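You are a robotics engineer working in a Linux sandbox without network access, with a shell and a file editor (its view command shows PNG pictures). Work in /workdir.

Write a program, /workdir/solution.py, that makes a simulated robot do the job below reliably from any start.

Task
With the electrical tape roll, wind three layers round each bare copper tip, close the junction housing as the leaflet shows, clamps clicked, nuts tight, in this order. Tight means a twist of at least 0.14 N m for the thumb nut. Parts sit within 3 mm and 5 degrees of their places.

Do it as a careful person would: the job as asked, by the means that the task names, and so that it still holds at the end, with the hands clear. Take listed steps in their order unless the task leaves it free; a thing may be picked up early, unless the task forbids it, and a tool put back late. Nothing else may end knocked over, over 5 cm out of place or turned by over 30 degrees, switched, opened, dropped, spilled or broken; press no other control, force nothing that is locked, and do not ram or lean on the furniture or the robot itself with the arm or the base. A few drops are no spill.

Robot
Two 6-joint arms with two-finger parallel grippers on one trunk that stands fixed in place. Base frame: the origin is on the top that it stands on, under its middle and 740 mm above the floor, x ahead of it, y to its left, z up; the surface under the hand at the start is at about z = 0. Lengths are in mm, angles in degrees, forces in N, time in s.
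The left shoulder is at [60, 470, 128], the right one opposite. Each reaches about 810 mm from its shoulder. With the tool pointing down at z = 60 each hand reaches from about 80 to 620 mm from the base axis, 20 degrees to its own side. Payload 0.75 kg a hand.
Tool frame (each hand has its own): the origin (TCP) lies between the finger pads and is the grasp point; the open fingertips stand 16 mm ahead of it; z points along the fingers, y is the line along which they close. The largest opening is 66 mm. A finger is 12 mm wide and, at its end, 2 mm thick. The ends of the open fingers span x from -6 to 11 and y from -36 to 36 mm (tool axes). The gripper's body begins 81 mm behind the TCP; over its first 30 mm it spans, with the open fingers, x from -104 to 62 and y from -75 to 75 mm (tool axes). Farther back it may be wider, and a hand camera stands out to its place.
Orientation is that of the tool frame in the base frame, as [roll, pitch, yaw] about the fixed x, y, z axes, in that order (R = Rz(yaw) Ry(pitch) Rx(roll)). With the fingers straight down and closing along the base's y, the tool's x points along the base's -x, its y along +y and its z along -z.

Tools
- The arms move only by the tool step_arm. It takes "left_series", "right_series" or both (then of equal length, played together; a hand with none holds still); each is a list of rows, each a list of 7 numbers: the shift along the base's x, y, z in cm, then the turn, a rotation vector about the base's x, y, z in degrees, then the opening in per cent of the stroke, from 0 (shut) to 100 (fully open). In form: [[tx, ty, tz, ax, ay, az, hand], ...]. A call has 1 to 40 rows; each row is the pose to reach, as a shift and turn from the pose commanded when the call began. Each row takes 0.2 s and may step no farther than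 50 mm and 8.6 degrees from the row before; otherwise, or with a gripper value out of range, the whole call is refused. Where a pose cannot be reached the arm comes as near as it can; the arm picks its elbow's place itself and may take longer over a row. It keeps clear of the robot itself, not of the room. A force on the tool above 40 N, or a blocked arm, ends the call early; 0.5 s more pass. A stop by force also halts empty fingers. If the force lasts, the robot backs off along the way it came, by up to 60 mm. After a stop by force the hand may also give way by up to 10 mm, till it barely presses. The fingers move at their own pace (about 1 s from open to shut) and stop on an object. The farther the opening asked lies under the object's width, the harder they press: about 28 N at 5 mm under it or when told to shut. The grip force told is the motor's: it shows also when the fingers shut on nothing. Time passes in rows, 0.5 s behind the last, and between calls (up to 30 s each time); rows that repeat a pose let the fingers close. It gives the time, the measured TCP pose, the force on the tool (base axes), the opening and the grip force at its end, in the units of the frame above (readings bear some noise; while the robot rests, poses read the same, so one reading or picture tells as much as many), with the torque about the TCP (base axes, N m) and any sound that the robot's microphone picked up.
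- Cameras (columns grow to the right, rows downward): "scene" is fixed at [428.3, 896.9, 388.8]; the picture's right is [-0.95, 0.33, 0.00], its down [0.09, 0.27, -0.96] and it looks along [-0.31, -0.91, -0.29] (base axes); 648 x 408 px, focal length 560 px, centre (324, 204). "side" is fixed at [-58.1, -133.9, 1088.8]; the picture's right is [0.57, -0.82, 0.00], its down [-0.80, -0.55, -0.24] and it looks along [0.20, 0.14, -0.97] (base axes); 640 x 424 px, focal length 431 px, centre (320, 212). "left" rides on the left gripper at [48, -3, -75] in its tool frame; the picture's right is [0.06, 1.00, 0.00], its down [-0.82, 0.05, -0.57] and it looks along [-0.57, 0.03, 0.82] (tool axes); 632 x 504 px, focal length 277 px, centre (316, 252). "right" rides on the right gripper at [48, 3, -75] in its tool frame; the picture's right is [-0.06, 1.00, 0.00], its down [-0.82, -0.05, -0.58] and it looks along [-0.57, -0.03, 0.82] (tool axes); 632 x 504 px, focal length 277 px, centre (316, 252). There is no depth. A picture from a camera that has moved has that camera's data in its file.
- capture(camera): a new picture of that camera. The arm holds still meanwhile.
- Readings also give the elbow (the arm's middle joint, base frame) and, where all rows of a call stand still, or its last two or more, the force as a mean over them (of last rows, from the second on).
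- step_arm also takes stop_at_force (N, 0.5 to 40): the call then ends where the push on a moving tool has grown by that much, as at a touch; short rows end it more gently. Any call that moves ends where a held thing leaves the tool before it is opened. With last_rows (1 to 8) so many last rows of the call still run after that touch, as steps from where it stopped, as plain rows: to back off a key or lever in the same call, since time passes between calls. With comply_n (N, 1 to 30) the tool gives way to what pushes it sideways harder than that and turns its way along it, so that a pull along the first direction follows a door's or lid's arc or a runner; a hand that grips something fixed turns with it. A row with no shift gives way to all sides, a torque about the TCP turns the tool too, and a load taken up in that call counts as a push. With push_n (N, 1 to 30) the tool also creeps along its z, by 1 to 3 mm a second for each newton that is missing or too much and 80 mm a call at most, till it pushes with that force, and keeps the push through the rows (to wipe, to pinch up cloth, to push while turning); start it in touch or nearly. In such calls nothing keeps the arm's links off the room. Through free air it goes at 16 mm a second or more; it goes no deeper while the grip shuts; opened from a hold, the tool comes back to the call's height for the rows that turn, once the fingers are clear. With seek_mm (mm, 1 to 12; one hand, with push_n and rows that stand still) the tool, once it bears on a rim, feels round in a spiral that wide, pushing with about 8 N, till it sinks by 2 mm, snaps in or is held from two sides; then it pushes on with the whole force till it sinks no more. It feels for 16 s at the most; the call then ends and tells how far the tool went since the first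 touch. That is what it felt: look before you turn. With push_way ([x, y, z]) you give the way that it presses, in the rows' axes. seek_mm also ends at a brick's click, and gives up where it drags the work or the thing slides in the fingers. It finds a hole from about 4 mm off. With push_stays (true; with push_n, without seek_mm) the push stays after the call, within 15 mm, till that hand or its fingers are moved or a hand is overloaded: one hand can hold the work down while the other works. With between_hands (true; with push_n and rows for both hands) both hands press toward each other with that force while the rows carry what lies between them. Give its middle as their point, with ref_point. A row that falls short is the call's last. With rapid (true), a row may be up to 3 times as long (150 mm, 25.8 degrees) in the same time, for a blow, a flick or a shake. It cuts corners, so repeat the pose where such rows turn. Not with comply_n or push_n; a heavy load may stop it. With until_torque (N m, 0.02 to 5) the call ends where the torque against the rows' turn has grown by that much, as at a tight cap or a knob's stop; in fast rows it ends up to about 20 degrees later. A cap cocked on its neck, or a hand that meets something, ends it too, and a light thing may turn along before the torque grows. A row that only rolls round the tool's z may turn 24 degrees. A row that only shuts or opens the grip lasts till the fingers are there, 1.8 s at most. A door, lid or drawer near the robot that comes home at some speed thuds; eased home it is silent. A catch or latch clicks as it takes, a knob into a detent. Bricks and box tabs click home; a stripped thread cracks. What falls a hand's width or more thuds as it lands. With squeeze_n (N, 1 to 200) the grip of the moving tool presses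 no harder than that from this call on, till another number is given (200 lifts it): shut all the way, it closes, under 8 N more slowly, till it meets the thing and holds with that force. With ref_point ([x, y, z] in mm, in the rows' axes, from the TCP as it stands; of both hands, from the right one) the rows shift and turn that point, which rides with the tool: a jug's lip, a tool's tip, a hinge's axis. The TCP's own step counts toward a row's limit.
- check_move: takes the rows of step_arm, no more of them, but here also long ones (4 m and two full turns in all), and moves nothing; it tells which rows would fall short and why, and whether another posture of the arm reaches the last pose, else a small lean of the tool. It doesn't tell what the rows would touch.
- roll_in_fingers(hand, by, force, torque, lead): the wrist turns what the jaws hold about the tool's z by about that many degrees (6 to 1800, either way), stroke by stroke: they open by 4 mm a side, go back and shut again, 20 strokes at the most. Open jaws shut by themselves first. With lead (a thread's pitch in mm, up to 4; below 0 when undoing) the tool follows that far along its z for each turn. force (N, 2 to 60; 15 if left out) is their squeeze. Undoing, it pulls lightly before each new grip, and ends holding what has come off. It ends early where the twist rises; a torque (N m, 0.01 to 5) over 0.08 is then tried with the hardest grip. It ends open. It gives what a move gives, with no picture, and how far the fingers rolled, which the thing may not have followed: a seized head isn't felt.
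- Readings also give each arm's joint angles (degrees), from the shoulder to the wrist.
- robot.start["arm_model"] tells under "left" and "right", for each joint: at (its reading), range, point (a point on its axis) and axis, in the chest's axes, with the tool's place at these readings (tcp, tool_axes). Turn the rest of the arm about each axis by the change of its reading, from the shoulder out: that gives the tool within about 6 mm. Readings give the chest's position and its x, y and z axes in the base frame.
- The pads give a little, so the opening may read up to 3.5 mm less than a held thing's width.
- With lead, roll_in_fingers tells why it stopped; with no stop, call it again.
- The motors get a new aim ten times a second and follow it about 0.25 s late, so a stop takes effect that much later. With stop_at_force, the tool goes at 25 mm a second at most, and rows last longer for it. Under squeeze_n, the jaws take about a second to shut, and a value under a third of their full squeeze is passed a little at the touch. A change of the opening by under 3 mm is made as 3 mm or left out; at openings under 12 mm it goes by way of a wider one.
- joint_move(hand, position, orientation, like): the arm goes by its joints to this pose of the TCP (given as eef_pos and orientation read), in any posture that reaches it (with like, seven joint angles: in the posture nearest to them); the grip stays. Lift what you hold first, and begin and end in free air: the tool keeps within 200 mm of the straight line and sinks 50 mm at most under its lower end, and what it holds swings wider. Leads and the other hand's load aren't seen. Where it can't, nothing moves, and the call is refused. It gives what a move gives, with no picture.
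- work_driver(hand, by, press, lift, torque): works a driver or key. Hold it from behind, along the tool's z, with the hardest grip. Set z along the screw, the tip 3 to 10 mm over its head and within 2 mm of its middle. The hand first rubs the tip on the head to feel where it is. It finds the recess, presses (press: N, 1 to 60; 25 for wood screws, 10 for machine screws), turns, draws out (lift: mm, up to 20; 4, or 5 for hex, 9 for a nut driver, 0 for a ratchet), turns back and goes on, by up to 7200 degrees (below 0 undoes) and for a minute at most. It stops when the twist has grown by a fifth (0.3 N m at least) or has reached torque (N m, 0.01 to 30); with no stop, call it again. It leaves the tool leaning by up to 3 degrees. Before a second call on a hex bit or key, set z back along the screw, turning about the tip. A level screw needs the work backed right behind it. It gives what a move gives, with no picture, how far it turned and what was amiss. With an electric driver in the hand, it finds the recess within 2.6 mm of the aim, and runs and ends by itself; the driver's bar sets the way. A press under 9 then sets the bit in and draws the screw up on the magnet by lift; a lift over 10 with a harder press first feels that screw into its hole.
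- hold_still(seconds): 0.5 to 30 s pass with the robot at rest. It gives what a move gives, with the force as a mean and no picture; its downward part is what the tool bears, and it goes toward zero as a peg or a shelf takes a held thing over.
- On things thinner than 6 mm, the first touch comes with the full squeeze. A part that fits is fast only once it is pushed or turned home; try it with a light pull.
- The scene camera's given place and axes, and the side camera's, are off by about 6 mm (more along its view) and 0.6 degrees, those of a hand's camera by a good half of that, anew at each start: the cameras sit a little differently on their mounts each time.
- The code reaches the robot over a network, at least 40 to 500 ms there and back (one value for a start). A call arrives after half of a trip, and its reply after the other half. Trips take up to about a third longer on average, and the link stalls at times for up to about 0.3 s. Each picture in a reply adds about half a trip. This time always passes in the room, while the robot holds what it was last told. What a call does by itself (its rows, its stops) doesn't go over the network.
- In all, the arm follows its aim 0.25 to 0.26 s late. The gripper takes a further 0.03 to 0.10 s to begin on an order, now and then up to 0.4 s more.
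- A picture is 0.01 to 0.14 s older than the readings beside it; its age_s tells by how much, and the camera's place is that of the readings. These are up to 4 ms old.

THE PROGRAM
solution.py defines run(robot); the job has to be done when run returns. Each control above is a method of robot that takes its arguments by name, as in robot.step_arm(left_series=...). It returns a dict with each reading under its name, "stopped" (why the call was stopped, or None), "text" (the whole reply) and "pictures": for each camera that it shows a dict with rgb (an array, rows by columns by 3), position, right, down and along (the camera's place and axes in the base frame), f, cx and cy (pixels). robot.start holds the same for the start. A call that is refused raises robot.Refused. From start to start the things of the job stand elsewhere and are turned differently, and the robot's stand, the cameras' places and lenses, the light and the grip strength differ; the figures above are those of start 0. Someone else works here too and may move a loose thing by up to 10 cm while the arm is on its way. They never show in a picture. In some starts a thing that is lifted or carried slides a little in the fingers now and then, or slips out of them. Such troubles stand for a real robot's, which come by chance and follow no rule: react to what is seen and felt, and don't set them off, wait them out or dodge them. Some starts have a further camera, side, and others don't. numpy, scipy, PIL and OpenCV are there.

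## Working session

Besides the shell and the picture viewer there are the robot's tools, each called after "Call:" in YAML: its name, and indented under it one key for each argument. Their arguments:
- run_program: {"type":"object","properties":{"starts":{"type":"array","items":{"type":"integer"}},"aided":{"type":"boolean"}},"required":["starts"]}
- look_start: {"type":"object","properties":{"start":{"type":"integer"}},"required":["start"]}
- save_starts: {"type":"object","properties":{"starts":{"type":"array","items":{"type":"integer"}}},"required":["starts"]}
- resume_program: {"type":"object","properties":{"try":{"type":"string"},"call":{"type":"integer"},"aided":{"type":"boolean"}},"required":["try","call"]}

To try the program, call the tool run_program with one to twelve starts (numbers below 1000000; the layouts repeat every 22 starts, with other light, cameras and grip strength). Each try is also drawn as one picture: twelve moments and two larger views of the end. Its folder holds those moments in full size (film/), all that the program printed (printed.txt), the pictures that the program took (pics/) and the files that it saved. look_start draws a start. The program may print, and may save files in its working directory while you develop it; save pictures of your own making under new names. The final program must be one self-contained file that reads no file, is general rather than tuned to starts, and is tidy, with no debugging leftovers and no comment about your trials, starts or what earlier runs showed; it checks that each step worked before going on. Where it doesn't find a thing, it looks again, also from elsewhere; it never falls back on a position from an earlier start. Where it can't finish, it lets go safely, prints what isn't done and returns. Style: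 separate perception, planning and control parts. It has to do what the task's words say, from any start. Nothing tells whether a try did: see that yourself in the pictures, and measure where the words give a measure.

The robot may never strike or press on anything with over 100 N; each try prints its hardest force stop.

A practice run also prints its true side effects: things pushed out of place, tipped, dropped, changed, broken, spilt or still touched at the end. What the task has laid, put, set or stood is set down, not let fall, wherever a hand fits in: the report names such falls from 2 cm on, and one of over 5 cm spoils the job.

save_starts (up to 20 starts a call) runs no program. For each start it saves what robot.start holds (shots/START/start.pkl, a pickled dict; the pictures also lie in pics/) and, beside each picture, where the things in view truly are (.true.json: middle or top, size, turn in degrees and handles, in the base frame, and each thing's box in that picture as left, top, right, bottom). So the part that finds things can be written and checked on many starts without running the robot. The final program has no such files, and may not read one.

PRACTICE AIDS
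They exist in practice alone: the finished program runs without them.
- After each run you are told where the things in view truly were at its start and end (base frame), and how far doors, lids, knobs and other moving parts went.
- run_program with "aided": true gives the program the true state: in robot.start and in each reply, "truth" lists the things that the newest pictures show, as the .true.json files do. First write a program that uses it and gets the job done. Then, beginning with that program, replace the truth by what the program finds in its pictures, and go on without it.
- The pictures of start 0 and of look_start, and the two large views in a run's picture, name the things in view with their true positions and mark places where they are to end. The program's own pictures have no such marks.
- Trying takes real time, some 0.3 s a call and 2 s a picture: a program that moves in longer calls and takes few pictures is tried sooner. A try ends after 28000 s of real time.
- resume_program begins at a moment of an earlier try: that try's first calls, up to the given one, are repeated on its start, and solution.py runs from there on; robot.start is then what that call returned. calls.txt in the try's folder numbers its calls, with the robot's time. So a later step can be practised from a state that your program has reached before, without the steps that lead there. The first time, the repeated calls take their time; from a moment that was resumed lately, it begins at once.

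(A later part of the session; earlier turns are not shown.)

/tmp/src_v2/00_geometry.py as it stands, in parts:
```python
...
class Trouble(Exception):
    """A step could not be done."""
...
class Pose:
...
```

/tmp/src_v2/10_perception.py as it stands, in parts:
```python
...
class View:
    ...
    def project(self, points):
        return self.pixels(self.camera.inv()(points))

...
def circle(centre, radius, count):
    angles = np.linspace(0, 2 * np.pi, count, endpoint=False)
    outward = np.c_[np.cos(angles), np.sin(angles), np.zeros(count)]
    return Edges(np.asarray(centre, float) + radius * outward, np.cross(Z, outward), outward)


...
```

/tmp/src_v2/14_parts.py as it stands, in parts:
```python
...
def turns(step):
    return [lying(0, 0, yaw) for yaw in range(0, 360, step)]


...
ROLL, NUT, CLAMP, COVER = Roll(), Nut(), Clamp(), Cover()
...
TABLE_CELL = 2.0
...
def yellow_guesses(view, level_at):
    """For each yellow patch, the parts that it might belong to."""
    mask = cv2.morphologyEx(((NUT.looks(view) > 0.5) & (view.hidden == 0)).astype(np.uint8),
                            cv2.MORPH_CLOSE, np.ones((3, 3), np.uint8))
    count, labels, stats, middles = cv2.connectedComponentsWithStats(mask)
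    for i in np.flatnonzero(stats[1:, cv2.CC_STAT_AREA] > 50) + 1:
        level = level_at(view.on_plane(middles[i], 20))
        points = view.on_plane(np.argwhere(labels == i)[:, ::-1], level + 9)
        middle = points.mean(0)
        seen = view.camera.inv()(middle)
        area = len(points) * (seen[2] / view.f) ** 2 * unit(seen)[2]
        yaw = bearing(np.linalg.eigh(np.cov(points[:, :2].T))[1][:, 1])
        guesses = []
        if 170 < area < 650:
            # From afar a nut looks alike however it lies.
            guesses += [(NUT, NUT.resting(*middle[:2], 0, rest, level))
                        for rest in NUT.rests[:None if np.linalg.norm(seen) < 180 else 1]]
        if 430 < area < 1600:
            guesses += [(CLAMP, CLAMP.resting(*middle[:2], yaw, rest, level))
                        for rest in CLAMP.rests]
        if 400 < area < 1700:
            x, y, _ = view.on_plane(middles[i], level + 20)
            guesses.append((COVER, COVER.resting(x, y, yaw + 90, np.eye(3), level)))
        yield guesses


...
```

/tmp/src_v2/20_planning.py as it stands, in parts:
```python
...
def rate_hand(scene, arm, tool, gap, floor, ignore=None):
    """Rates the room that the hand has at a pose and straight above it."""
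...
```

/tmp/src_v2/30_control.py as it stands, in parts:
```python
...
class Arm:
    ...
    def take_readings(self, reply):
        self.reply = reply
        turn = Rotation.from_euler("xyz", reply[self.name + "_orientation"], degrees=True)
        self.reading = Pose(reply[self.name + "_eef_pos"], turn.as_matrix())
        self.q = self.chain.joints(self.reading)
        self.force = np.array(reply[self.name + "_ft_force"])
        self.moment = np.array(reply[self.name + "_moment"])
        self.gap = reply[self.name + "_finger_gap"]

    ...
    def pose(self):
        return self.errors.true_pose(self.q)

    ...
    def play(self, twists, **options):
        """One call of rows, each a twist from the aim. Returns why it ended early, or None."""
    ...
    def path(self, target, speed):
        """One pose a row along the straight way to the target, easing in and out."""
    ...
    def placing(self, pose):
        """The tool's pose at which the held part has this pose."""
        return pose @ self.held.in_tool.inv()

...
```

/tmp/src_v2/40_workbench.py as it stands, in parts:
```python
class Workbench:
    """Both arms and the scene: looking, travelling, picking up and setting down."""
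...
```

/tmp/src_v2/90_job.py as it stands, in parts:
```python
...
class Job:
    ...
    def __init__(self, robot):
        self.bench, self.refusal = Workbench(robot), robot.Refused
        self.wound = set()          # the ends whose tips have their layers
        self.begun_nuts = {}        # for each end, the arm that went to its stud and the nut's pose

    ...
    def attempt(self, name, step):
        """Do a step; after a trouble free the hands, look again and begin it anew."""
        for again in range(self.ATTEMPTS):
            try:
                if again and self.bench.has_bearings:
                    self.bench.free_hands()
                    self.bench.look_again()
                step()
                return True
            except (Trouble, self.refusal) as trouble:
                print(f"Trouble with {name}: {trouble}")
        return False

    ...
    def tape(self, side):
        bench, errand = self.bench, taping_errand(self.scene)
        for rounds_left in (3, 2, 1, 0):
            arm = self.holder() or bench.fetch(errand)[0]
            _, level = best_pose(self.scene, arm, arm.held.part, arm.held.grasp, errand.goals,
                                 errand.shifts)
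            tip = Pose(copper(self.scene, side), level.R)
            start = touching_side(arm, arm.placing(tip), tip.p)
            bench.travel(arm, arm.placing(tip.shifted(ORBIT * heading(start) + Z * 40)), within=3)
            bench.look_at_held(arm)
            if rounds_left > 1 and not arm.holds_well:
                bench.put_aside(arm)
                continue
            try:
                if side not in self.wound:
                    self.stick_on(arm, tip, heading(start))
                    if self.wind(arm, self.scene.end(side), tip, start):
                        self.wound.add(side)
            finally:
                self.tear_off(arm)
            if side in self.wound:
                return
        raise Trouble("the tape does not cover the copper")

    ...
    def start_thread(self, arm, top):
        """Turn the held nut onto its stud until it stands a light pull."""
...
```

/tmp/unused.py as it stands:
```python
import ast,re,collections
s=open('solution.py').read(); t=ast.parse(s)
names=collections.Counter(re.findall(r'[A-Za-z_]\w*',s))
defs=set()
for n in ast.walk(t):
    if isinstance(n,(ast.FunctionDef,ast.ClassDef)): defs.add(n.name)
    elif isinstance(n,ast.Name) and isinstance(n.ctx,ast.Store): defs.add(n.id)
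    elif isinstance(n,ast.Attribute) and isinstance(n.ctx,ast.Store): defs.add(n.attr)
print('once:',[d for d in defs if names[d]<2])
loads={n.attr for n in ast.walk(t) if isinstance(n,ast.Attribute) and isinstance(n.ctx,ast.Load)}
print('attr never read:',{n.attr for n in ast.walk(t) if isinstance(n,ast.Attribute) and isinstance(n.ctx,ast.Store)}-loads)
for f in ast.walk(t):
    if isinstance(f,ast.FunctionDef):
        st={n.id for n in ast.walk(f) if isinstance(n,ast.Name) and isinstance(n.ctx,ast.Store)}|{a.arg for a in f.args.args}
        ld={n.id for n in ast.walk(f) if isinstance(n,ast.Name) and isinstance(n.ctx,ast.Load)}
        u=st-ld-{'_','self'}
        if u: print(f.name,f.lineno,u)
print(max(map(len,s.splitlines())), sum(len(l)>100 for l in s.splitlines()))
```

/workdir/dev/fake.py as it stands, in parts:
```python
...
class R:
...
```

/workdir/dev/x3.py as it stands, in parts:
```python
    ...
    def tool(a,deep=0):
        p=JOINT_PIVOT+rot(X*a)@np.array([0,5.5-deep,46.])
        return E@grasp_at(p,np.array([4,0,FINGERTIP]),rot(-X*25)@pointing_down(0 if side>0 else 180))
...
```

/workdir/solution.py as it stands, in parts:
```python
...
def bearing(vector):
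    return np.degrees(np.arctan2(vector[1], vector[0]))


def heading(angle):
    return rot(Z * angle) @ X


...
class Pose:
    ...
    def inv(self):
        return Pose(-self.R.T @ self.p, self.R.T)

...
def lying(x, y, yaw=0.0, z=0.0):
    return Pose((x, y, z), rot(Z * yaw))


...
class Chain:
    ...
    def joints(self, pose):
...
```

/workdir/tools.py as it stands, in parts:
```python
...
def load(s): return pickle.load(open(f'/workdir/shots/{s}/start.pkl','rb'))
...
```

View /tmp/m130.png

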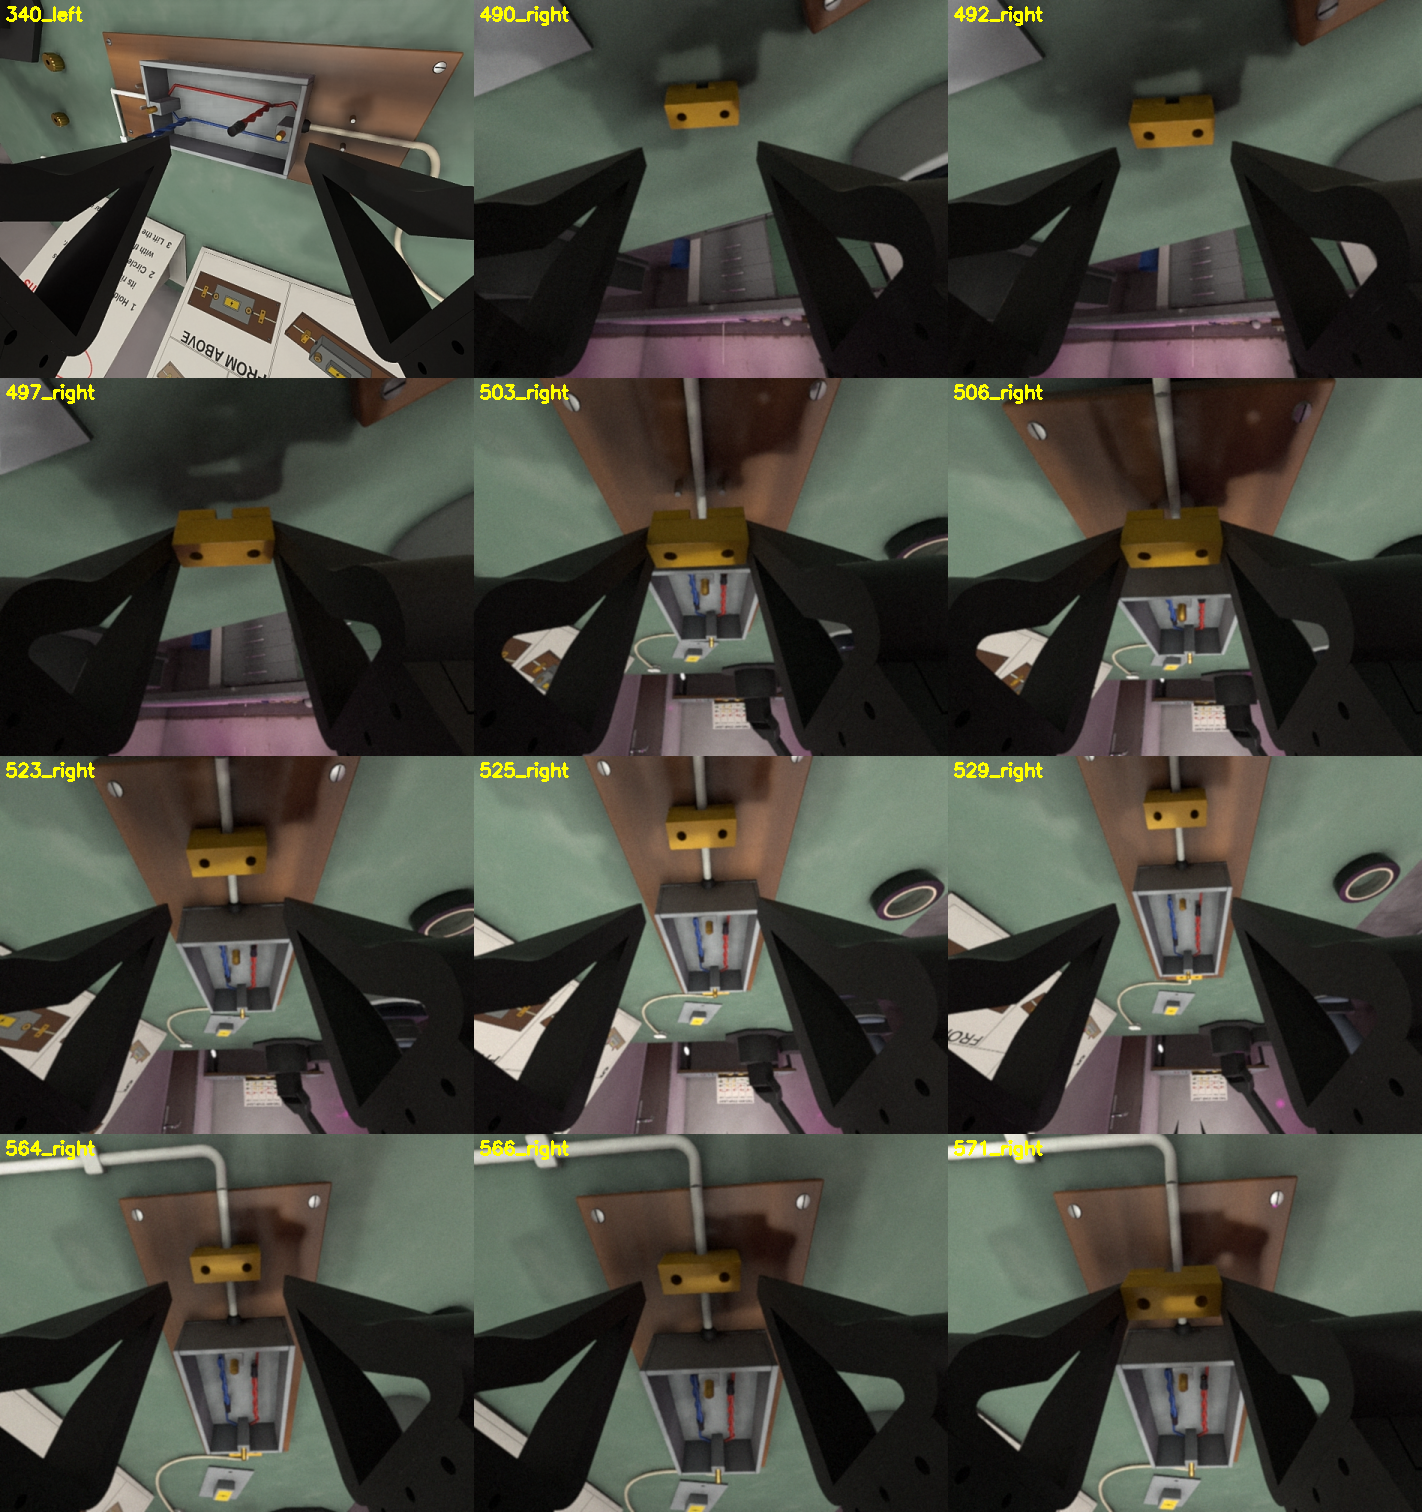

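```bash
cd /workdir && grep -n "\.force\b\|refusal" dev/*.py | head; python - <<'E'
import re
def sub(f,a,b):
    s=open(f).read(); assert s.count(a)==1,(f,a,s.count(a)); open(f,'w').write(s.replace(a,b))
sub('src/30_control.py','''        self.force = np.array(reply[self.name + "_ft_force"])\n''','')
sub('src/14_parts.py','    count, labels, stats, middles = ','    _, labels, stats, middles = ')
sub('src/90_job.py','        self.bench, self.refusal = Workbench(robot), robot.Refused\n','        self.bench = Workbench(robot)\n')
sub('src/90_job.py','''        """Do a step; after a trouble free the hands, look again and begin it anew."""''','''        """Do a step. Whatever stops it, be that a trouble, a refused call or a failed
        computation: free the hands, look again and begin it anew."""''')
sub('src/90_job.py','except (Trouble, self.refusal) as trouble:','except Exception as trouble:')
sub('src/90_job.py','''                                 errand.shifts)
            tip = Pose(''','''                                 errand.shifts)
            if level is None:
                raise Trouble("no room to circle the tip")
            tip = Pose(''')
E
./build.sh; awk 'length>100{print FILENAME": "FNR": "$0}' src/*.py
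```

```text
dev/head.py:32:    CALLS.append((self.name,reply['clock'],self.q.copy(),self.force,self.moment,self.gap))
dev/head.py:38:    finally: note('  .',self.reply['clock'],self.name[0],caller(),len(twists),self.pose.p,'F',self.force,'g',self.gap,o or '')
dev/head.py:81:def say(a,tag): note(tag,a.pose.p,'F',a.force,'M',np.array2string(a.moment,precision=2),'gap',a.gap)
dev/head_old.py:18:    CALLS.append((self.name,reply['clock'],self.q.copy(),self.force,self.moment,self.gap))
dev/head_old.py:42:    finally: SENDS.append((self.name,self.reply['clock'],q0,a0,np.array([self.chain.joints(a) for a in aims]),self.q.copy(),self.force,self.moment,self.reply[self.name+'_joint angles']))
dev/head_old.py:52:def say(a,tag): note(tag,a.pose.p,'F',a.force,'M',np.array2string(a.moment,precision=2),'gap',a.gap)
dev/x4.py:38:        if 'snap' in arm.reply['text'] or arm.force[2]>30: break
dev/x4.py:45:        if arm.force[2]>30: break
dev/x6.py:38:        if 'snap' in arm.reply['text'] or arm.force[2]>30: break
dev/x6.py:45:        if arm.force[2]>30: break
src/10_perception.py: 252:     usual, bright = np.percentile([each.grey for each in views], (50, 80), axis=0).astype(np.float32)
src/14_parts.py: 56:         core, face = (view.project(pose(circle(Z * self.half * np.sign(pose.R[2, 2]), r, 60).points))
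src/14_parts.py: 212:     off = np.abs(np.hypot(*np.meshgrid(*[np.arange(-13, 14) * TABLE_CELL] * 2)) - np.mean(ROLL.CORE))
src/14_parts.py: 219:         for cell in zip(*np.nonzero((score == cv2.dilate(score, np.ones((21, 21)))) & (score > 0.42))):
src/20_planning.py: 198:             rating = min(rating, rate_hand(scene, arm, at @ grasp.tool, gap, floor, part) - grasp.cost)
src/20_planning.py: 346:         shifts = [0] + [aside * heading(angle) for aside in (60, 120) for angle in range(0, 360, 45)]
src/30_control.py: 163:         return self.play([axis * angle * min(k + 1, count) / count for k in range(count + 1)], **options)
src/30_control.py: 202:             options.append((np.sum((miss - moving @ step) ** 2) + np.sum((moving * self.JERK) ** 2), step))
src/40_workbench.py: 83:         change = lying(*middle[:2]) @ lying(*(left + right)[:2] / 2, bearing(left - right) - 90).inv()
src/40_workbench.py: 176:             arm.held = held._replace(in_tool=view.tool.inv() @ slid, as_taken=view.tool.inv() @ slid)
src/40_workbench.py: 242:         """Change the grip on a standing nut from its corners, where it may roll off, to its flats."""
src/90_job.py: 192:             self.begun_nuts[side] = arm, min((top @ turn for turn in turns(5)), key=lambda pose: abs(
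src/90_job.py: 229:         """Open, turn back to other flats and take the nut where it is seen, at this x of the pads."""
```

```bash
cd /workdir && python - <<'E'
def sub(f,a,b):
    s=open(f).read(); assert s.count(a)==1,(f,a,s.count(a)); open(f,'w').write(s.replace(a,b))
sub('src/10_perception.py','''    usual, bright = np.percentile([each.grey for each in views], (50, 80), axis=0).astype(np.float32)
''','''    greys = [each.grey for each in views]
    usual, bright = np.percentile(greys, (50, 80), axis=0).astype(np.float32)
''')
sub('src/14_parts.py','''        core, face = (view.project(pose(circle(Z * self.half * np.sign(pose.R[2, 2]), r, 60).points))
                      for r in (np.mean(self.CORE), 22))
''','''        top = Z * self.half * np.sign(pose.R[2, 2])
        core, face = (view.project(pose(circle(top, radius, 60).points))
                      for radius in (np.mean(self.CORE), 22))
''')
sub('src/14_parts.py','''    off = np.abs(np.hypot(*np.meshgrid(*[np.arange(-13, 14) * TABLE_CELL] * 2)) - np.mean(ROLL.CORE))
''','''    radii = np.hypot(*np.meshgrid(*[np.arange(-13, 14) * TABLE_CELL] * 2))
    off = np.abs(radii - np.mean(ROLL.CORE))
''')
sub('src/14_parts.py','''        for cell in zip(*np.nonzero((score == cv2.dilate(score, np.ones((21, 21)))) & (score > 0.42))):
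''','''        peaks = (score == cv2.dilate(score, np.ones((21, 21)))) & (score > 0.42)
        for cell in zip(*np.nonzero(peaks)):
''')
sub('src/20_planning.py','''            rating = min(rating, rate_hand(scene, arm, at @ grasp.tool, gap, floor, part) - grasp.cost)
''','''            room = rate_hand(scene, arm, at @ grasp.tool, gap, floor, part)
            rating = min(rating, room - grasp.cost)
''')
sub('src/20_planning.py','''        shifts = [0] + [aside * heading(angle) for aside in (60, 120) for angle in range(0, 360, 45)]
''','''        shifts = [0] + [aside * heading(angle)
                        for aside in (60, 120) for angle in range(0, 360, 45)]
''')
sub('src/30_control.py','''        return self.play([axis * angle * min(k + 1, count) / count for k in range(count + 1)], **options)
''','''        twists = [axis * angle * min(k + 1, count) / count for k in range(count + 1)]
        return self.play(twists, **options)
''')
sub('src/30_control.py','''            options.append((np.sum((miss - moving @ step) ** 2) + np.sum((moving * self.JERK) ** 2), step))
''','''            left_over = np.sum((miss - moving @ step) ** 2) + np.sum((moving * self.JERK) ** 2)
            options.append((left_over, step))
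''')
sub('src/40_workbench.py','''        change = lying(*middle[:2]) @ lying(*(left + right)[:2] / 2, bearing(left - right) - 90).inv()
''','''        chest = lying(*(left + right)[:2] / 2, bearing(left - right) - 90)
        change = lying(*middle[:2]) @ chest.inv()
''')
sub('src/40_workbench.py','''            arm.held = held._replace(in_tool=view.tool.inv() @ slid, as_taken=view.tool.inv() @ slid)
''','''            in_tool = view.tool.inv() @ slid
            arm.held = held._replace(in_tool=in_tool, as_taken=in_tool)
''')
sub('src/40_workbench.py','''"""Change the grip on a standing nut from its corners, where it may roll off, to its flats."""''','''"""Take a standing nut by its flats instead of its corners, from which it may roll off."""''')
sub('src/90_job.py','''            self.begun_nuts[side] = arm, min((top @ turn for turn in turns(5)), key=lambda pose: abs(
                arm.chain.joints(arm.placing(pose))[5] - self.STROKE_START))
            self.start_thread(*self.begun_nuts[side])
''','''            top = min((top @ turn for turn in turns(5)), key=lambda pose: abs(
                arm.chain.joints(arm.placing(pose))[5] - self.STROKE_START))
            self.begun_nuts[side] = arm, top
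            self.start_thread(arm, top)
''')
sub('src/90_job.py','''"""Open, turn back to other flats and take the nut where it is seen, at this x of the pads."""''','''"""Open, turn back to other flats and take the nut as seen, at this x of the pads."""''')
s=open('dev/head.py').read()
open('dev/head.py','w').write("\nArm.force=property(lambda self: np.array(self.reply[self.name+'_ft_force']))\n"+s)
E
./build.sh dev/x0.py && timeout 500 python dev/fake.py 5 2>&1 | tail -5; ./build.sh; cp solution.py /tmp/final_v3.py; python /tmp/unused.py; ls
```

```text
solution.py:2386: DeprecationWarning: Pickle, copy, and deepcopy support will be removed from itertools in Python 3.14.
  _P(open('cp_%s.pkl'%name,'wb')).dump(JOB[0].__dict__)
All steps are done.
calls 480 clock 823.8000000000013
once: ['__matmul__', '__call__']
attr never read: set()
stages 562 {'on_table'}
stages 645 {'scale', 'on_table'}
label 661 {'eye'}
stages 675 {'scale'}
100 0
__pycache__
build.sh
dev
pics
runs
shots
solution.py
src
start0
tools.py
```

Call:
run_program:
  starts: [133,134,135,136,137,138,139,140,141,142,143,144]

```text
start 133: the program ran to its end; ended at 1297 s after 719 calls; force stops 0; side effects: none; picture: runs/033_start133/film.png
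truly, at the start (base frame, mm): electrical tape roll middle [109.0, -307.0, 9.0], turned -142.0 degrees; junction housing middle [180.0, 0.0, 29.0], turned -90.0 degrees; junction cover middle [185.0, 294.0, 10.0], turned 111.0 degrees; lead clamp middle [56.0, 201.0, 8.0], turned 59.0 degrees; thumb nut middle [175.0, -215.0, 8.0], turned -124.0 degrees; lead clamp middle [85.0, 328.0, 8.0], turned -19.0 degrees; thumb nut middle [55.0, -162.0, 8.0], turned 9.0 degrees; jointed plug lead middle [311.0, 281.0, 5.0]; blue twisted joint middle [194.0, -45.0, 62.0], turned to 0.0 degrees (shut 0.0, open 90.0); leaflet middle [510.0, 165.0, 133.0], turned -85.0 degrees; red twisted joint middle [166.0, 45.0, 62.0], turned to 0.0 degrees (shut 0.0, open 90.0); dead lead plug middle [361.0, 490.0, 8.0], turned -175.0 degrees; taping card middle [510.0, -246.0, 133.0], turned -87.0 degrees
truly, at the end (base frame, mm): electrical tape roll middle [109.0, -303.0, 9.0], turned -142.0 degrees; junction housing middle [180.0, 0.0, 29.0], turned -90.0 degrees; junction cover middle [180.0, -1.0, 58.0], turned 90.0 degrees; lead clamp middle [180.0, -112.0, 22.0], turned -89.0 degrees; thumb nut middle [180.0, 64.0, 60.0], turned 67.0 degrees; lead clamp middle [180.0, 112.0, 22.0], turned -92.0 degrees; thumb nut middle [180.0, -64.0, 60.0], turned 178.0 degrees; jointed plug lead middle [311.0, 281.0, 5.0]; dead lead plug middle [361.0, 490.0, 8.0], turned -175.0 degrees; taping card middle [510.0, -246.0, 133.0], turned -87.0 degrees; leaflet middle [510.0, 165.0, 133.0], turned -85.0 degrees
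truly, parts that move: blue twisted joint turns from 0 (shut) to 90 (open) degrees: 0 at the start, 0 to 90 on the way, 90 at the end; red twisted joint turns from 0 (shut) to 90 (open) degrees: 0 at the start, 0 to 90 on the way, 90 at the end
All steps are done.

start 134: the program ran to its end; ended at 1336 s after 770 calls; force stops 0; side effects: none; picture: runs/033_start134/film.png
truly, at the start (base frame, mm): electrical tape roll middle [296.0, -309.0, 9.0], turned 47.0 degrees; junction housing middle [180.0, -100.0, 29.0], turned -90.0 degrees; junction cover middle [209.0, 224.0, 10.0], turned -76.0 degrees; lead clamp middle [24.0, 184.0, 8.0], turned 144.0 degrees; thumb nut middle [147.0, -317.0, 8.0], turned -156.0 degrees; lead clamp middle [92.0, 273.0, 8.0], turned 11.0 degrees; thumb nut middle [51.0, -204.0, 8.0], turned 160.0 degrees; jointed plug lead middle [310.0, 181.0, 5.0]; leaflet middle [532.0, 22.0, 133.0], turned -90.0 degrees; blue twisted joint middle [194.0, -145.0, 62.0], turned to 0.0 degrees (shut 0.0, open 90.0); red twisted joint middle [166.0, -55.0, 62.0], turned to 0.0 degrees (shut 0.0, open 90.0); taping card middle [517.0, -335.0, 133.0], turned -96.0 degrees; dead lead plug middle [361.0, 390.0, 8.0], turned -175.0 degrees
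truly, at the end (base frame, mm): electrical tape roll middle [296.0, -307.0, 9.0], turned 46.0 degrees; junction housing middle [180.0, -100.0, 29.0], turned -90.0 degrees; junction cover middle [180.0, -101.0, 58.0], turned -90.0 degrees; lead clamp middle [180.0, 12.0, 22.0], turned -90.0 degrees; thumb nut middle [180.0, -36.0, 60.0], turned 64.0 degrees; lead clamp middle [180.0, -212.0, 22.0], turned -91.0 degrees; thumb nut middle [180.0, -164.0, 60.0], turned 180.0 degrees; dead lead plug middle [361.0, 390.0, 8.0], turned -175.0 degrees; jointed plug lead middle [310.0, 181.0, 5.0]; taping card middle [517.0, -335.0, 133.0], turned -96.0 degrees; blue twisted joint middle [194.0, -107.0, 24.0], turned to 90.0 degrees (shut 0.0, open 90.0)
truly, parts that move: blue twisted joint turns from 0 (shut) to 90 (open) degrees: 0 at the start, 0 to 90 on the way, 90 at the end; red twisted joint turns from 0 (shut) to 90 (open) degrees: 0 at the start, 0 to 90 on the way, 90 at the end
Trouble with the left nut: the thumb nut has left the fingers
All steps are done.

start 135: the program ran to its end; ended at 1557 s after 847 calls; force stops 0; side effects: none; picture: runs/033_start135/film.png
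truly, at the start (base frame, mm): electrical tape roll middle [224.0, -450.0, 9.0], turned 155.0 degrees; junction housing middle [180.0, -100.0, 29.0], turned -90.0 degrees; junction cover middle [164.0, 210.0, 10.0], turned -105.0 degrees; lead clamp middle [64.0, -67.0, 8.0], turned -116.0 degrees; thumb nut middle [21.0, -324.0, 8.0], turned 26.0 degrees; lead clamp middle [6.0, 224.0, 8.0], turned -138.0 degrees; thumb nut middle [106.0, -262.0, 8.0], turned -177.0 degrees; taping card middle [508.0, -373.0, 133.0], turned -92.0 degrees; dead lead plug middle [361.0, 390.0, 8.0], turned -175.0 degrees; blue twisted joint middle [194.0, -145.0, 62.0], turned to 0.0 degrees (shut 0.0, open 90.0); jointed plug lead middle [311.0, 181.0, 5.0]; red twisted joint middle [166.0, -55.0, 62.0], turned to 0.0 degrees (shut 0.0, open 90.0); leaflet middle [481.0, 80.0, 133.0], turned -90.0 degrees
truly, at the end (base frame, mm): electrical tape roll middle [223.0, -448.0, 9.0], turned 155.0 degrees; junction housing middle [180.0, -100.0, 29.0], turned -90.0 degrees; junction cover middle [179.0, -101.0, 58.0], turned -90.0 degrees; lead clamp middle [180.0, -212.0, 22.0], turned -91.0 degrees; thumb nut middle [180.0, -164.0, 60.0], turned -177.0 degrees; lead clamp middle [180.0, 12.0, 22.0], turned -90.0 degrees; thumb nut middle [180.0, -36.0, 60.0], turned -43.0 degrees; dead lead plug middle [361.0, 390.0, 8.0], turned -175.0 degrees; taping card middle [508.0, -373.0, 133.0], turned -92.0 degrees; jointed plug lead middle [311.0, 181.0, 5.0]
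truly, parts that move: blue twisted joint turns from 0 (shut) to 90 (open) degrees: 0 at the start, 0 to 90 on the way, 90 at the end; red twisted joint turns from 0 (shut) to 90 (open) degrees: 0 at the start, 0 to 90 on the way, 90 at the end
Trouble with the cover: the cover has left the fingers
Trouble with the left nut: the thumb nut has left the fingers
All steps are done.

start 136: the program ran to its end; ended at 1357 s after 738 calls; force stops 0; side effects: none; picture: runs/033_start136/film.png
truly, at the start (base frame, mm): electrical tape roll middle [198.0, -370.0, 9.0], turned -8.0 degrees; junction housing middle [180.0, -50.0, 29.0], turned -90.0 degrees; junction cover middle [246.0, 276.0, 10.0], turned -73.0 degrees; lead clamp middle [74.0, 219.0, 8.0], turned -128.0 degrees; thumb nut middle [35.0, -238.0, 8.0], turned 66.0 degrees; lead clamp middle [17.0, 338.0, 8.0], turned -176.0 degrees; thumb nut middle [85.0, -26.0, 8.0], turned -36.0 degrees; blue twisted joint middle [194.0, -95.0, 62.0], turned to 0.0 degrees (shut 0.0, open 90.0); red twisted joint middle [166.0, -5.0, 62.0], turned to 0.0 degrees (shut 0.0, open 90.0); jointed plug lead middle [311.0, 231.0, 5.0]; leaflet middle [512.0, 48.0, 133.0], turned -91.0 degrees; dead lead plug middle [361.0, 440.0, 8.0], turned -175.0 degrees; taping card middle [495.0, -371.0, 133.0], turned -93.0 degrees
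truly, at the end (base frame, mm): electrical tape roll middle [200.0, -369.0, 9.0], turned -5.0 degrees; junction housing middle [180.0, -50.0, 29.0], turned -90.0 degrees; junction cover middle [179.0, -50.0, 58.0], turned -90.0 degrees; lead clamp middle [180.0, 62.0, 22.0], turned 90.0 degrees; thumb nut middle [180.0, 14.0, 60.0], turned -122.0 degrees; lead clamp middle [180.0, -162.0, 22.0], turned 89.0 degrees; thumb nut middle [180.0, -114.0, 60.0], turned -128.0 degrees; dead lead plug middle [361.0, 440.0, 8.0], turned -175.0 degrees; jointed plug lead middle [311.0, 231.0, 5.0]; taping card middle [495.0, -371.0, 133.0], turned -93.0 degrees; blue twisted joint middle [194.0, -57.0, 24.0], turned to 90.0 degrees (shut 0.0, open 90.0); red twisted joint middle [166.0, -43.0, 24.0], turned to 90.0 degrees (shut 0.0, open 90.0)
truly, parts that move: blue twisted joint turns from 0 (shut) to 90 (open) degrees: 0 at the start, 0 to 90 on the way, 90 at the end; red twisted joint turns from 0 (shut) to 90 (open) degrees: 0 at the start, 0 to 90 on the way, 90 at the end
All steps are done.

start 137: the program ran to its end; ended at 1374 s after 717 calls; force stops 0; side effects: none; picture: runs/033_start137/film.png
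truly, at the start (base frame, mm): electrical tape roll middle [287.0, -429.0, 9.0], turned -38.0 degrees; junction housing middle [180.0, -100.0, 29.0], turned -90.0 degrees; junction cover middle [262.0, 208.0, 10.0], turned -83.0 degrees; lead clamp middle [99.0, 106.0, 8.0], turned -89.0 degrees; thumb nut middle [81.0, -343.0, 8.0], turned 135.0 degrees; lead clamp middle [94.0, 184.0, 8.0], turned -146.0 degrees; thumb nut middle [29.0, -234.0, 8.0], turned 112.0 degrees; taping card middle [520.0, -406.0, 133.0], turned -89.0 degrees; dead lead plug middle [361.0, 390.0, 8.0], turned -175.0 degrees; blue twisted joint middle [194.0, -145.0, 62.0], turned to 0.0 degrees (shut 0.0, open 90.0); jointed plug lead middle [311.0, 181.0, 5.0]
truly, at the end (base frame, mm): electrical tape roll middle [287.0, -427.0, 9.0], turned -39.0 degrees; junction housing middle [180.0, -100.0, 29.0], turned -90.0 degrees; junction cover middle [180.0, -101.0, 58.0], turned -90.0 degrees; lead clamp middle [180.0, -212.0, 22.0], turned -90.0 degrees; thumb nut middle [180.0, -164.0, 60.0], turned -39.0 degrees; lead clamp middle [180.0, 12.0, 22.0], turned 90.0 degrees; thumb nut middle [180.0, -36.0, 60.0], turned -106.0 degrees; dead lead plug middle [361.0, 390.0, 8.0], turned -175.0 degrees; jointed plug lead middle [311.0, 181.0, 5.0]; taping card middle [520.0, -406.0, 133.0], turned -89.0 degrees; blue twisted joint middle [194.0, -107.0, 24.0], turned to 90.0 degrees (shut 0.0, open 90.0); red twisted joint middle [166.0, -93.0, 24.0], turned to 90.0 degrees (shut 0.0, open 90.0)
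truly, parts that move: blue twisted joint turns from 0 (shut) to 90 (open) degrees: 0 at the start, 0 to 90 on the way, 90 at the end; red twisted joint turns from 0 (shut) to 90 (open) degrees: 0 at the start, 0 to 90 on the way, 90 at the end
All steps are done.

start 138: the program ran to its end; ended at 1517 s after 792 calls; force stops 0; side effects: none; picture: runs/033_start138/film.png
truly, at the start (base frame, mm): electrical tape roll middle [6.0, -131.0, 9.0], turned -14.0 degrees; junction housing middle [180.0, -100.0, 29.0], turned -90.0 degrees; junction cover middle [187.0, 233.0, 10.0], turned -101.0 degrees; lead clamp middle [55.0, 135.0, 8.0], turned -19.0 degrees; thumb nut middle [236.0, -375.0, 8.0], turned -4.0 degrees; lead clamp middle [10.0, 197.0, 8.0], turned -61.0 degrees; thumb nut middle [357.0, -172.0, 8.0], turned -77.0 degrees; taping card middle [505.0, -292.0, 133.0], turned -89.0 degrees; red twisted joint middle [166.0, -55.0, 62.0], turned to 0.0 degrees (shut 0.0, open 90.0); blue twisted joint middle [194.0, -145.0, 62.0], turned to 0.0 degrees (shut 0.0, open 90.0); leaflet middle [500.0, 112.0, 133.0], turned -91.0 degrees; jointed plug lead middle [310.0, 181.0, 5.0]; dead lead plug middle [361.0, 390.0, 8.0], turned -175.0 degrees
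truly, at the end (base frame, mm): electrical tape roll middle [9.0, -131.0, 9.0], turned -22.0 degrees; junction housing middle [180.0, -100.0, 29.0], turned -90.0 degrees; junction cover middle [181.0, -101.0, 58.0], turned -90.0 degrees; lead clamp middle [180.0, -212.0, 22.0], turned -89.0 degrees; thumb nut middle [180.0, -36.0, 60.0], turned -146.0 degrees; lead clamp middle [180.0, 12.0, 22.0], turned 90.0 degrees; thumb nut middle [180.0, -164.0, 60.0], turned 48.0 degrees; dead lead plug middle [361.0, 390.0, 8.0], turned -175.0 degrees; jointed plug lead middle [310.0, 181.0, 5.0]; taping card middle [505.0, -292.0, 133.0], turned -89.0 degrees; blue twisted joint middle [194.0, -107.0, 24.0], turned to 90.0 degrees (shut 0.0, open 90.0); red twisted joint middle [166.0, -93.0, 24.0], turned to 90.0 degrees (shut 0.0, open 90.0); leaflet middle [500.0, 112.0, 133.0], turned -91.0 degrees
truly, parts that move: red twisted joint turns from 0 (shut) to 90 (open) degrees: 0 at the start, 0 to 90 on the way, 90 at the end; blue twisted joint turns from 0 (shut) to 90 (open) degrees: 0 at the start, 0 to 90 on the way, 90 at the end
Trouble with the right nut: the thumb nut has left the fingers
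All steps are done.

start 139: the program ran to its end; ended at 1546 s after 760 calls; force stops 0; side effects: none; picture: runs/033_start139/film.png
truly, at the start (base frame, mm): electrical tape roll middle [137.0, -240.0, 9.0], turned 55.0 degrees; junction housing middle [180.0, 0.0, 29.0], turned -90.0 degrees; junction cover middle [183.0, 324.0, 10.0], turned -98.0 degrees; lead clamp middle [75.0, 324.0, 8.0], turned 42.0 degrees; thumb nut middle [295.0, -305.0, 8.0], turned 114.0 degrees; lead clamp middle [72.0, 197.0, 8.0], turned 54.0 degrees; thumb nut middle [15.0, -106.0, 8.0], turned 16.0 degrees; leaflet middle [488.0, 167.0, 133.0], turned -90.0 degrees; blue twisted joint middle [194.0, -45.0, 62.0], turned to 0.0 degrees (shut 0.0, open 90.0); jointed plug lead middle [311.0, 281.0, 5.0]; taping card middle [506.0, -197.0, 133.0], turned -94.0 degrees; red twisted joint middle [166.0, 45.0, 62.0], turned to 0.0 degrees (shut 0.0, open 90.0); dead lead plug middle [361.0, 490.0, 8.0], turned -175.0 degrees
truly, at the end (base frame, mm): electrical tape roll middle [138.0, -242.0, 9.0], turned 55.0 degrees; junction housing middle [180.0, 0.0, 29.0], turned -90.0 degrees; junction cover middle [181.0, -1.0, 58.0], turned -90.0 degrees; lead clamp middle [180.0, -112.0, 22.0], turned 91.0 degrees; thumb nut middle [180.0, 64.0, 60.0], turned -20.0 degrees; lead clamp middle [180.0, 112.0, 22.0], turned 89.0 degrees; thumb nut middle [180.0, -64.0, 60.0], turned 7.0 degrees; jointed plug lead middle [311.0, 281.0, 5.0]; dead lead plug middle [361.0, 490.0, 8.0], turned -175.0 degrees; taping card middle [506.0, -197.0, 133.0], turned -94.0 degrees; leaflet middle [488.0, 167.0, 133.0], turned -90.0 degrees
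truly, parts that move: blue twisted joint turns from 0 (shut) to 90 (open) degrees: 0 at the start, 0 to 90 on the way, 90 at the end; red twisted joint turns from 0 (shut) to 90 (open) degrees: 0 at the start, 0 to 90 on the way, 90 at the end
All steps are done.

start 140: the program ran to its end; ended at 1226 s after 730 calls; force stops 0; side effects: none; picture: runs/033_start140/film.png
truly, at the start (base frame, mm): electrical tape roll middle [17.0, -235.0, 9.0], turned 29.0 degrees; junction housing middle [180.0, -100.0, 29.0], turned -90.0 degrees; junction cover middle [218.0, 195.0, 10.0], turned -110.0 degrees; lead clamp middle [26.0, 121.0, 8.0], turned -90.0 degrees; thumb nut middle [19.0, -161.0, 8.0], turned 149.0 degrees; lead clamp middle [78.0, 224.0, 8.0], turned -132.0 degrees; thumb nut middle [234.0, -395.0, 8.0], turned -42.0 degrees; dead lead plug middle [361.0, 390.0, 8.0], turned -175.0 degrees; blue twisted joint middle [194.0, -145.0, 62.0], turned to 0.0 degrees (shut 0.0, open 90.0); taping card middle [538.0, -334.0, 133.0], turned -90.0 degrees; jointed plug lead middle [310.0, 181.0, 5.0]; red twisted joint middle [166.0, -55.0, 62.0], turned to 0.0 degrees (shut 0.0, open 90.0); leaflet middle [520.0, 84.0, 133.0], turned -89.0 degrees
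truly, at the end (base frame, mm): electrical tape roll middle [20.0, -234.0, 9.0], turned 28.0 degrees; junction housing middle [180.0, -100.0, 29.0], turned -90.0 degrees; junction cover middle [181.0, -101.0, 58.0], turned -90.0 degrees; lead clamp middle [180.0, -212.0, 22.0], turned -91.0 degrees; thumb nut middle [180.0, -36.0, 60.0], turned -26.0 degrees; lead clamp middle [180.0, 12.0, 22.0], turned 90.0 degrees; thumb nut middle [180.0, -164.0, 60.0], turned -177.0 degrees; dead lead plug middle [361.0, 390.0, 8.0], turned -175.0 degrees; jointed plug lead middle [310.0, 181.0, 5.0]; blue twisted joint middle [194.0, -107.0, 24.0], turned to 90.0 degrees (shut 0.0, open 90.0); taping card middle [538.0, -334.0, 133.0], turned -90.0 degrees; red twisted joint middle [166.0, -93.0, 24.0], turned to 89.9 degrees (shut 0.0, open 90.0)
truly, parts that move: blue twisted joint turns from 0 (shut) to 90 (open) degrees: 0 at the start, 0 to 90 on the way, 90 at the end; red twisted joint turns from 0 (shut) to 90 (open) degrees: 0 at the start, 0 to 89.9 on the way, 89.9 at the end
All steps are done.

start 141: the program ran to its end; ended at 1521 s after 870 calls; force stops 0; side effects: none; picture: runs/033_start141/film.png
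truly, at the start (base frame, mm): electrical tape roll middle [39.0, -326.0, 9.0], turned -61.0 degrees; junction housing middle [180.0, 0.0, 29.0], turned -90.0 degrees; junction cover middle [238.0, 447.0, 10.0], turned -55.0 degrees; lead clamp middle [88.0, 230.0, 8.0], turned -123.0 degrees; thumb nut middle [43.0, -105.0, 8.0], turned 116.0 degrees; lead clamp middle [20.0, 280.0, 8.0], turned -42.0 degrees; thumb nut middle [92.0, -173.0, 8.0], turned 148.0 degrees; taping card middle [492.0, -294.0, 133.0], turned -81.0 degrees; jointed plug lead middle [311.0, 281.0, 5.0]; dead lead plug middle [361.0, 490.0, 8.0], turned -175.0 degrees; leaflet middle [497.0, 98.0, 133.0], turned -88.0 degrees; red twisted joint middle [166.0, 45.0, 62.0], turned to 0.0 degrees (shut 0.0, open 90.0)
truly, at the end (base frame, mm): electrical tape roll middle [40.0, -326.0, 9.0], turned 17.0 degrees; junction housing middle [180.0, 0.0, 29.0], turned -90.0 degrees; junction cover middle [180.0, -1.0, 58.0], turned 90.0 degrees; lead clamp middle [180.0, 112.0, 22.0], turned 90.0 degrees; thumb nut middle [180.0, -64.0, 60.0], turned 45.0 degrees; lead clamp middle [180.0, -112.0, 22.0], turned 91.0 degrees; thumb nut middle [180.0, 64.0, 60.0], turned 17.0 degrees; jointed plug lead middle [311.0, 281.0, 5.0]; dead lead plug middle [361.0, 490.0, 8.0], turned -175.0 degrees; taping card middle [492.0, -294.0, 133.0], turned -81.0 degrees; leaflet middle [497.0, 98.0, 133.0], turned -88.0 degrees
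truly, parts that move: red twisted joint turns from 0 (shut) to 90 (open) degrees: 0 at the start, 0 to 90 on the way, 90 at the end; blue twisted joint turns from 0 (shut) to 90 (open) degrees: 0 at the start, 0 to 90 on the way, 90 at the end
Trouble with the right nut: the thumb nut has left the fingers
All steps are done.

start 142: the program ran to its end; ended at 1311 s after 777 calls; force stops 0; side effects: none; picture: runs/033_start142/film.png
truly, at the start (base frame, mm): electrical tape roll middle [46.0, -286.0, 9.0], turned -58.0 degrees; junction housing middle [180.0, 0.0, 29.0], turned -90.0 degrees; junction cover middle [267.0, 317.0, 10.0], turned -103.0 degrees; lead clamp middle [18.0, 108.0, 8.0], turned 136.0 degrees; thumb nut middle [216.0, -354.0, 8.0], turned 67.0 degrees; lead clamp middle [42.0, 333.0, 8.0], turned 130.0 degrees; thumb nut middle [183.0, -275.0, 8.0], turned 147.0 degrees; leaflet middle [505.0, 106.0, 133.0], turned -89.0 degrees; taping card middle [504.0, -276.0, 133.0], turned -89.0 degrees; red twisted joint middle [166.0, 45.0, 62.0], turned to 0.0 degrees (shut 0.0, open 90.0); blue twisted joint middle [194.0, -45.0, 62.0], turned to 0.0 degrees (shut 0.0, open 90.0); jointed plug lead middle [311.0, 281.0, 5.0]
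truly, at the end (base frame, mm): electrical tape roll middle [48.0, -285.0, 9.0], turned -61.0 degrees; junction housing middle [180.0, 0.0, 29.0], turned -90.0 degrees; junction cover middle [180.0, -1.0, 58.0], turned -90.0 degrees; lead clamp middle [180.0, 112.0, 22.0], turned -89.0 degrees; thumb nut middle [180.0, -64.0, 60.0], turned -80.0 degrees; lead clamp middle [180.0, -112.0, 22.0], turned -91.0 degrees; thumb nut middle [180.0, 64.0, 60.0], turned 28.0 degrees; jointed plug lead middle [311.0, 281.0, 5.0]; dead lead plug middle [361.0, 490.0, 8.0], turned -175.0 degrees; taping card middle [504.0, -276.0, 133.0], turned -89.0 degrees
truly, parts that move: red twisted joint turns from 0 (shut) to 90 (open) degrees: 0 at the start, 0 to 90 on the way, 90 at the end; blue twisted joint turns from 0 (shut) to 90 (open) degrees: 0 at the start, 0 to 90 on the way, 90 at the end
Trouble with the left nut: the thumb nut has left the fingers
All steps are done.

start 143: the program ran to its end; ended at 1406 s after 764 calls; force stops 0; side effects: none; picture: runs/033_start143/film.png
truly, at the start (base frame, mm): electrical tape roll middle [25.0, -205.0, 9.0], turned -58.0 degrees; junction housing middle [180.0, 0.0, 29.0], turned -90.0 degrees; junction cover middle [221.0, 321.0, 10.0], turned -74.0 degrees; lead clamp middle [308.0, -12.0, 8.0], turned 10.0 degrees; thumb nut middle [86.0, -90.0, 8.0], turned 133.0 degrees; lead clamp middle [37.0, 223.0, 8.0], turned 88.0 degrees; thumb nut middle [154.0, -302.0, 8.0], turned -160.0 degrees; leaflet middle [507.0, 174.0, 133.0], turned -91.0 degrees; red twisted joint middle [166.0, 45.0, 62.0], turned to 0.0 degrees (shut 0.0, open 90.0); blue twisted joint middle [194.0, -45.0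, 62.0], turned to 0.0 degrees (shut 0.0, open 90.0); jointed plug lead middle [310.0, 281.0, 5.0]; taping card middle [500.0, -273.0, 133.0], turned -93.0 degrees; dead lead plug middle [361.0, 490.0, 8.0], turned -175.0 degrees
truly, at the end (base frame, mm): electrical tape roll middle [26.0, -205.0, 9.0], turned -53.0 degrees; junction housing middle [180.0, 0.0, 29.0], turned -90.0 degrees; junction cover middle [180.0, -1.0, 58.0], turned -90.0 degrees; lead clamp middle [180.0, -112.0, 22.0], turned 89.0 degrees; thumb nut middle [180.0, -64.0, 60.0], turned -167.0 degrees; lead clamp middle [180.0, 112.0, 22.0], turned 90.0 degrees; thumb nut middle [180.0, 64.0, 60.0], turned 68.0 degrees; jointed plug lead middle [310.0, 281.0, 5.0]; dead lead plug middle [361.0, 490.0, 8.0], turned -175.0 degrees; taping card middle [500.0, -273.0, 133.0], turned -93.0 degrees; leaflet middle [507.0, 174.0, 133.0], turned -91.0 degrees
truly, parts that move: red twisted joint turns from 0 (shut) to 90 (open) degrees: 0 at the start, 0 to 90 on the way, 90 at the end; blue twisted joint turns from 0 (shut) to 90 (open) degrees: 0 at the start, 0 to 90 on the way, 90 at the end
Trouble with the cover: the cover has left the fingers
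All steps are done.

start 144: the program ran to its end; ended at 1142 s after 671 calls; force stops 0; side effects: none; picture: runs/033_start144/film.png
truly, at the start (base frame, mm): electrical tape roll middle [22.0, -300.0, 9.0], turned -84.0 degrees; junction housing middle [180.0, -100.0, 29.0], turned -90.0 degrees; junction cover middle [227.0, 227.0, 10.0], turned -64.0 degrees; lead clamp middle [80.0, 118.0, 8.0], turned 49.0 degrees; thumb nut middle [332.0, -167.0, 8.0], turned 180.0 degrees; lead clamp middle [79.0, 257.0, 8.0], turned 75.0 degrees; thumb nut middle [357.0, -243.0, 8.0], turned 101.0 degrees; leaflet middle [509.0, 119.0, 133.0], turned -93.0 degrees; blue twisted joint middle [194.0, -145.0, 62.0], turned to 0.0 degrees (shut 0.0, open 90.0); jointed plug lead middle [311.0, 181.0, 5.0]; red twisted joint middle [166.0, -55.0, 62.0], turned to 0.0 degrees (shut 0.0, open 90.0); taping card middle [512.0, -317.0, 133.0], turned -101.0 degrees; dead lead plug middle [361.0, 390.0, 8.0], turned -175.0 degrees
truly, at the end (base frame, mm): electrical tape roll middle [26.0, -301.0, 9.0], turned -81.0 degrees; junction housing middle [180.0, -100.0, 29.0], turned -90.0 degrees; junction cover middle [179.0, -100.0, 58.0], turned -90.0 degrees; lead clamp middle [180.0, 12.0, 22.0], turned -90.0 degrees; thumb nut middle [180.0, -36.0, 60.0], turned 19.0 degrees; lead clamp middle [180.0, -212.0, 22.0], turned -90.0 degrees; thumb nut middle [180.0, -164.0, 60.0], turned -41.0 degrees; dead lead plug middle [361.0, 390.0, 8.0], turned -175.0 degrees; jointed plug lead middle [311.0, 181.0, 5.0]; taping card middle [512.0, -317.0, 133.0], turned -101.0 degrees; blue twisted joint middle [194.0, -107.0, 24.0], turned to 90.0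 degrees (shut 0.0, open 90.0); red twisted joint middle [166.0, -93.0, 24.0], turned to 90.0 degrees (shut 0.0, open 90.0); leaflet middle [509.0, 119.0, 133.0], turned -93.0 degrees
truly, parts that move: blue twisted joint turns from 0 (shut) to 90 (open) degrees: 0 at the start, 0 to 90 on the way, 90 at the end; red twisted joint turns from 0 (shut) to 90 (open) degrees: 0 at the start, 0 to 90 on the way, 90 at the end
All steps are done.
```

```bash
cd /workdir && cat > /tmp/sl.py <<'E'
import sys,glob,json,os,numpy as np
for d in sys.argv[1:]:
    fs=sorted(glob.glob(d+'/pics/*.json'),key=lambda f:int(os.path.basename(f).split('_')[0]))
    fs=[f for f in fs if 'true' not in f and ('left' in f or 'right' in f)]
    P=[]
    for f in fs:
        j=json.load(open(f)); p=j.get('position') or j.get('camera',{}).get('position')
        P.append(p)
    N=[os.path.basename(f)[:-5] for f in fs]
    for i in range(20,len(N)-12):
        if all('left' in n for n in N[i:i+6]) and all('right' in n for n in N[i+6:i+12]) and all(p[2]>280 for p in P[i:i+12]):
            print(d,'before',N[i-3:i],[np.round(p).tolist() for p in P[i-1:i]],'after',N[i+12:i+15],[np.round(p).tolist() for p in P[i+12:i+15]])
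E
python /tmp/sl.py runs/033_start1{34,35,38,41,42,43} runs/032_start126
```

```text
runs/033_start134 before ['552_right', '554_right', '562_right'] [[47.0, -252.0, 118.0]] after ['601_right', '602_right', '606_right'] [[216.0, -2.0, 174.0], [216.0, -2.0, 174.0], [15.0, -247.0, 133.0]]
runs/033_start135 before ['539_left', '541_left', '548_left'] [[180.0, 274.0, 106.0]] after ['590_left', '595_left', '597_left'] [[182.0, -32.0, 144.0], [180.0, 276.0, 124.0], [179.0, 275.0, 106.0]]
runs/033_start135 before ['623_right', '626_right', '632_right'] [[62.0, -287.0, 120.0]] after ['672_right', '673_right', '678_right'] [[216.0, -4.0, 172.0], [216.0, -4.0, 172.0], [19.0, -344.0, 134.0]]
runs/033_start138 before ['649_right', '651_right', '658_right'] [[401.0, -184.0, 117.0]] after ['698_right', '699_right', '703_right'] [[217.0, -127.0, 173.0], [217.0, -127.0, 173.0], [263.0, -205.0, 130.0]]
runs/033_start141 before ['708_right', '712_right', '729_right'] [[9.0, -76.0, 120.0]] after ['769_right', '770_right', '773_right'] [[216.0, -31.0, 171.0], [216.0, -31.0, 171.0], [45.0, -159.0, 71.0]]
runs/033_start142 before ['630_right', '635_right', '638_right'] [[219.0, 101.0, 161.0]] after ['679_right', '680_right', '684_right'] [[214.0, 96.0, 179.0], [214.0, 96.0, 179.0], [215.0, 96.0, 153.0]]
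runs/033_start143 before ['551_left', '557_left', '561_left'] [[208.0, 366.0, 120.0]] after ['605_left', '610_left', '612_left'] [[181.0, 47.0, 161.0], [207.0, 366.0, 139.0], [209.0, 365.0, 121.0]]
runs/032_start126 before ['559_left', '563_right', '566_right'] [[136.0, -298.0, 115.0]] after ['608_right', '611_right', '616_right'] [[141.0, -297.0, 133.0], [142.0, -299.0, 115.0], [141.0, -300.0, 115.0]]
```

```bash
cd /workdir && cat > /tmp/mont2.py <<'E'
import sys,cv2,numpy as np
out=sys.argv[1]; ims=[]
for a in sys.argv[2:]:
    d,n=a.split(':')
    im=cv2.imread(f'runs/{d[:3]}_start{d[4:]}/pics/{n}.png'); im=cv2.resize(im,(380,303),interpolation=cv2.INTER_AREA)
    cv2.putText(im,a,(5,20),0,0.55,(0,255,255),2); ims.append(im)
while len(ims)%4: ims.append(np.zeros_like(ims[0]))
cv2.imwrite(out,np.vstack([np.hstack(ims[i:i+4]) for i in range(0,len(ims),4)]))
E
python /tmp/mont2.py /tmp/msl.png 033_134:{552,554,562,606}_right 033_138:{649,651,658,703}_right 033_141:{708,712,729,773}_right 033_142:{630,635,638,679}_right 033_143:{551,557,561,612}_left
```

```text
(no output)
```

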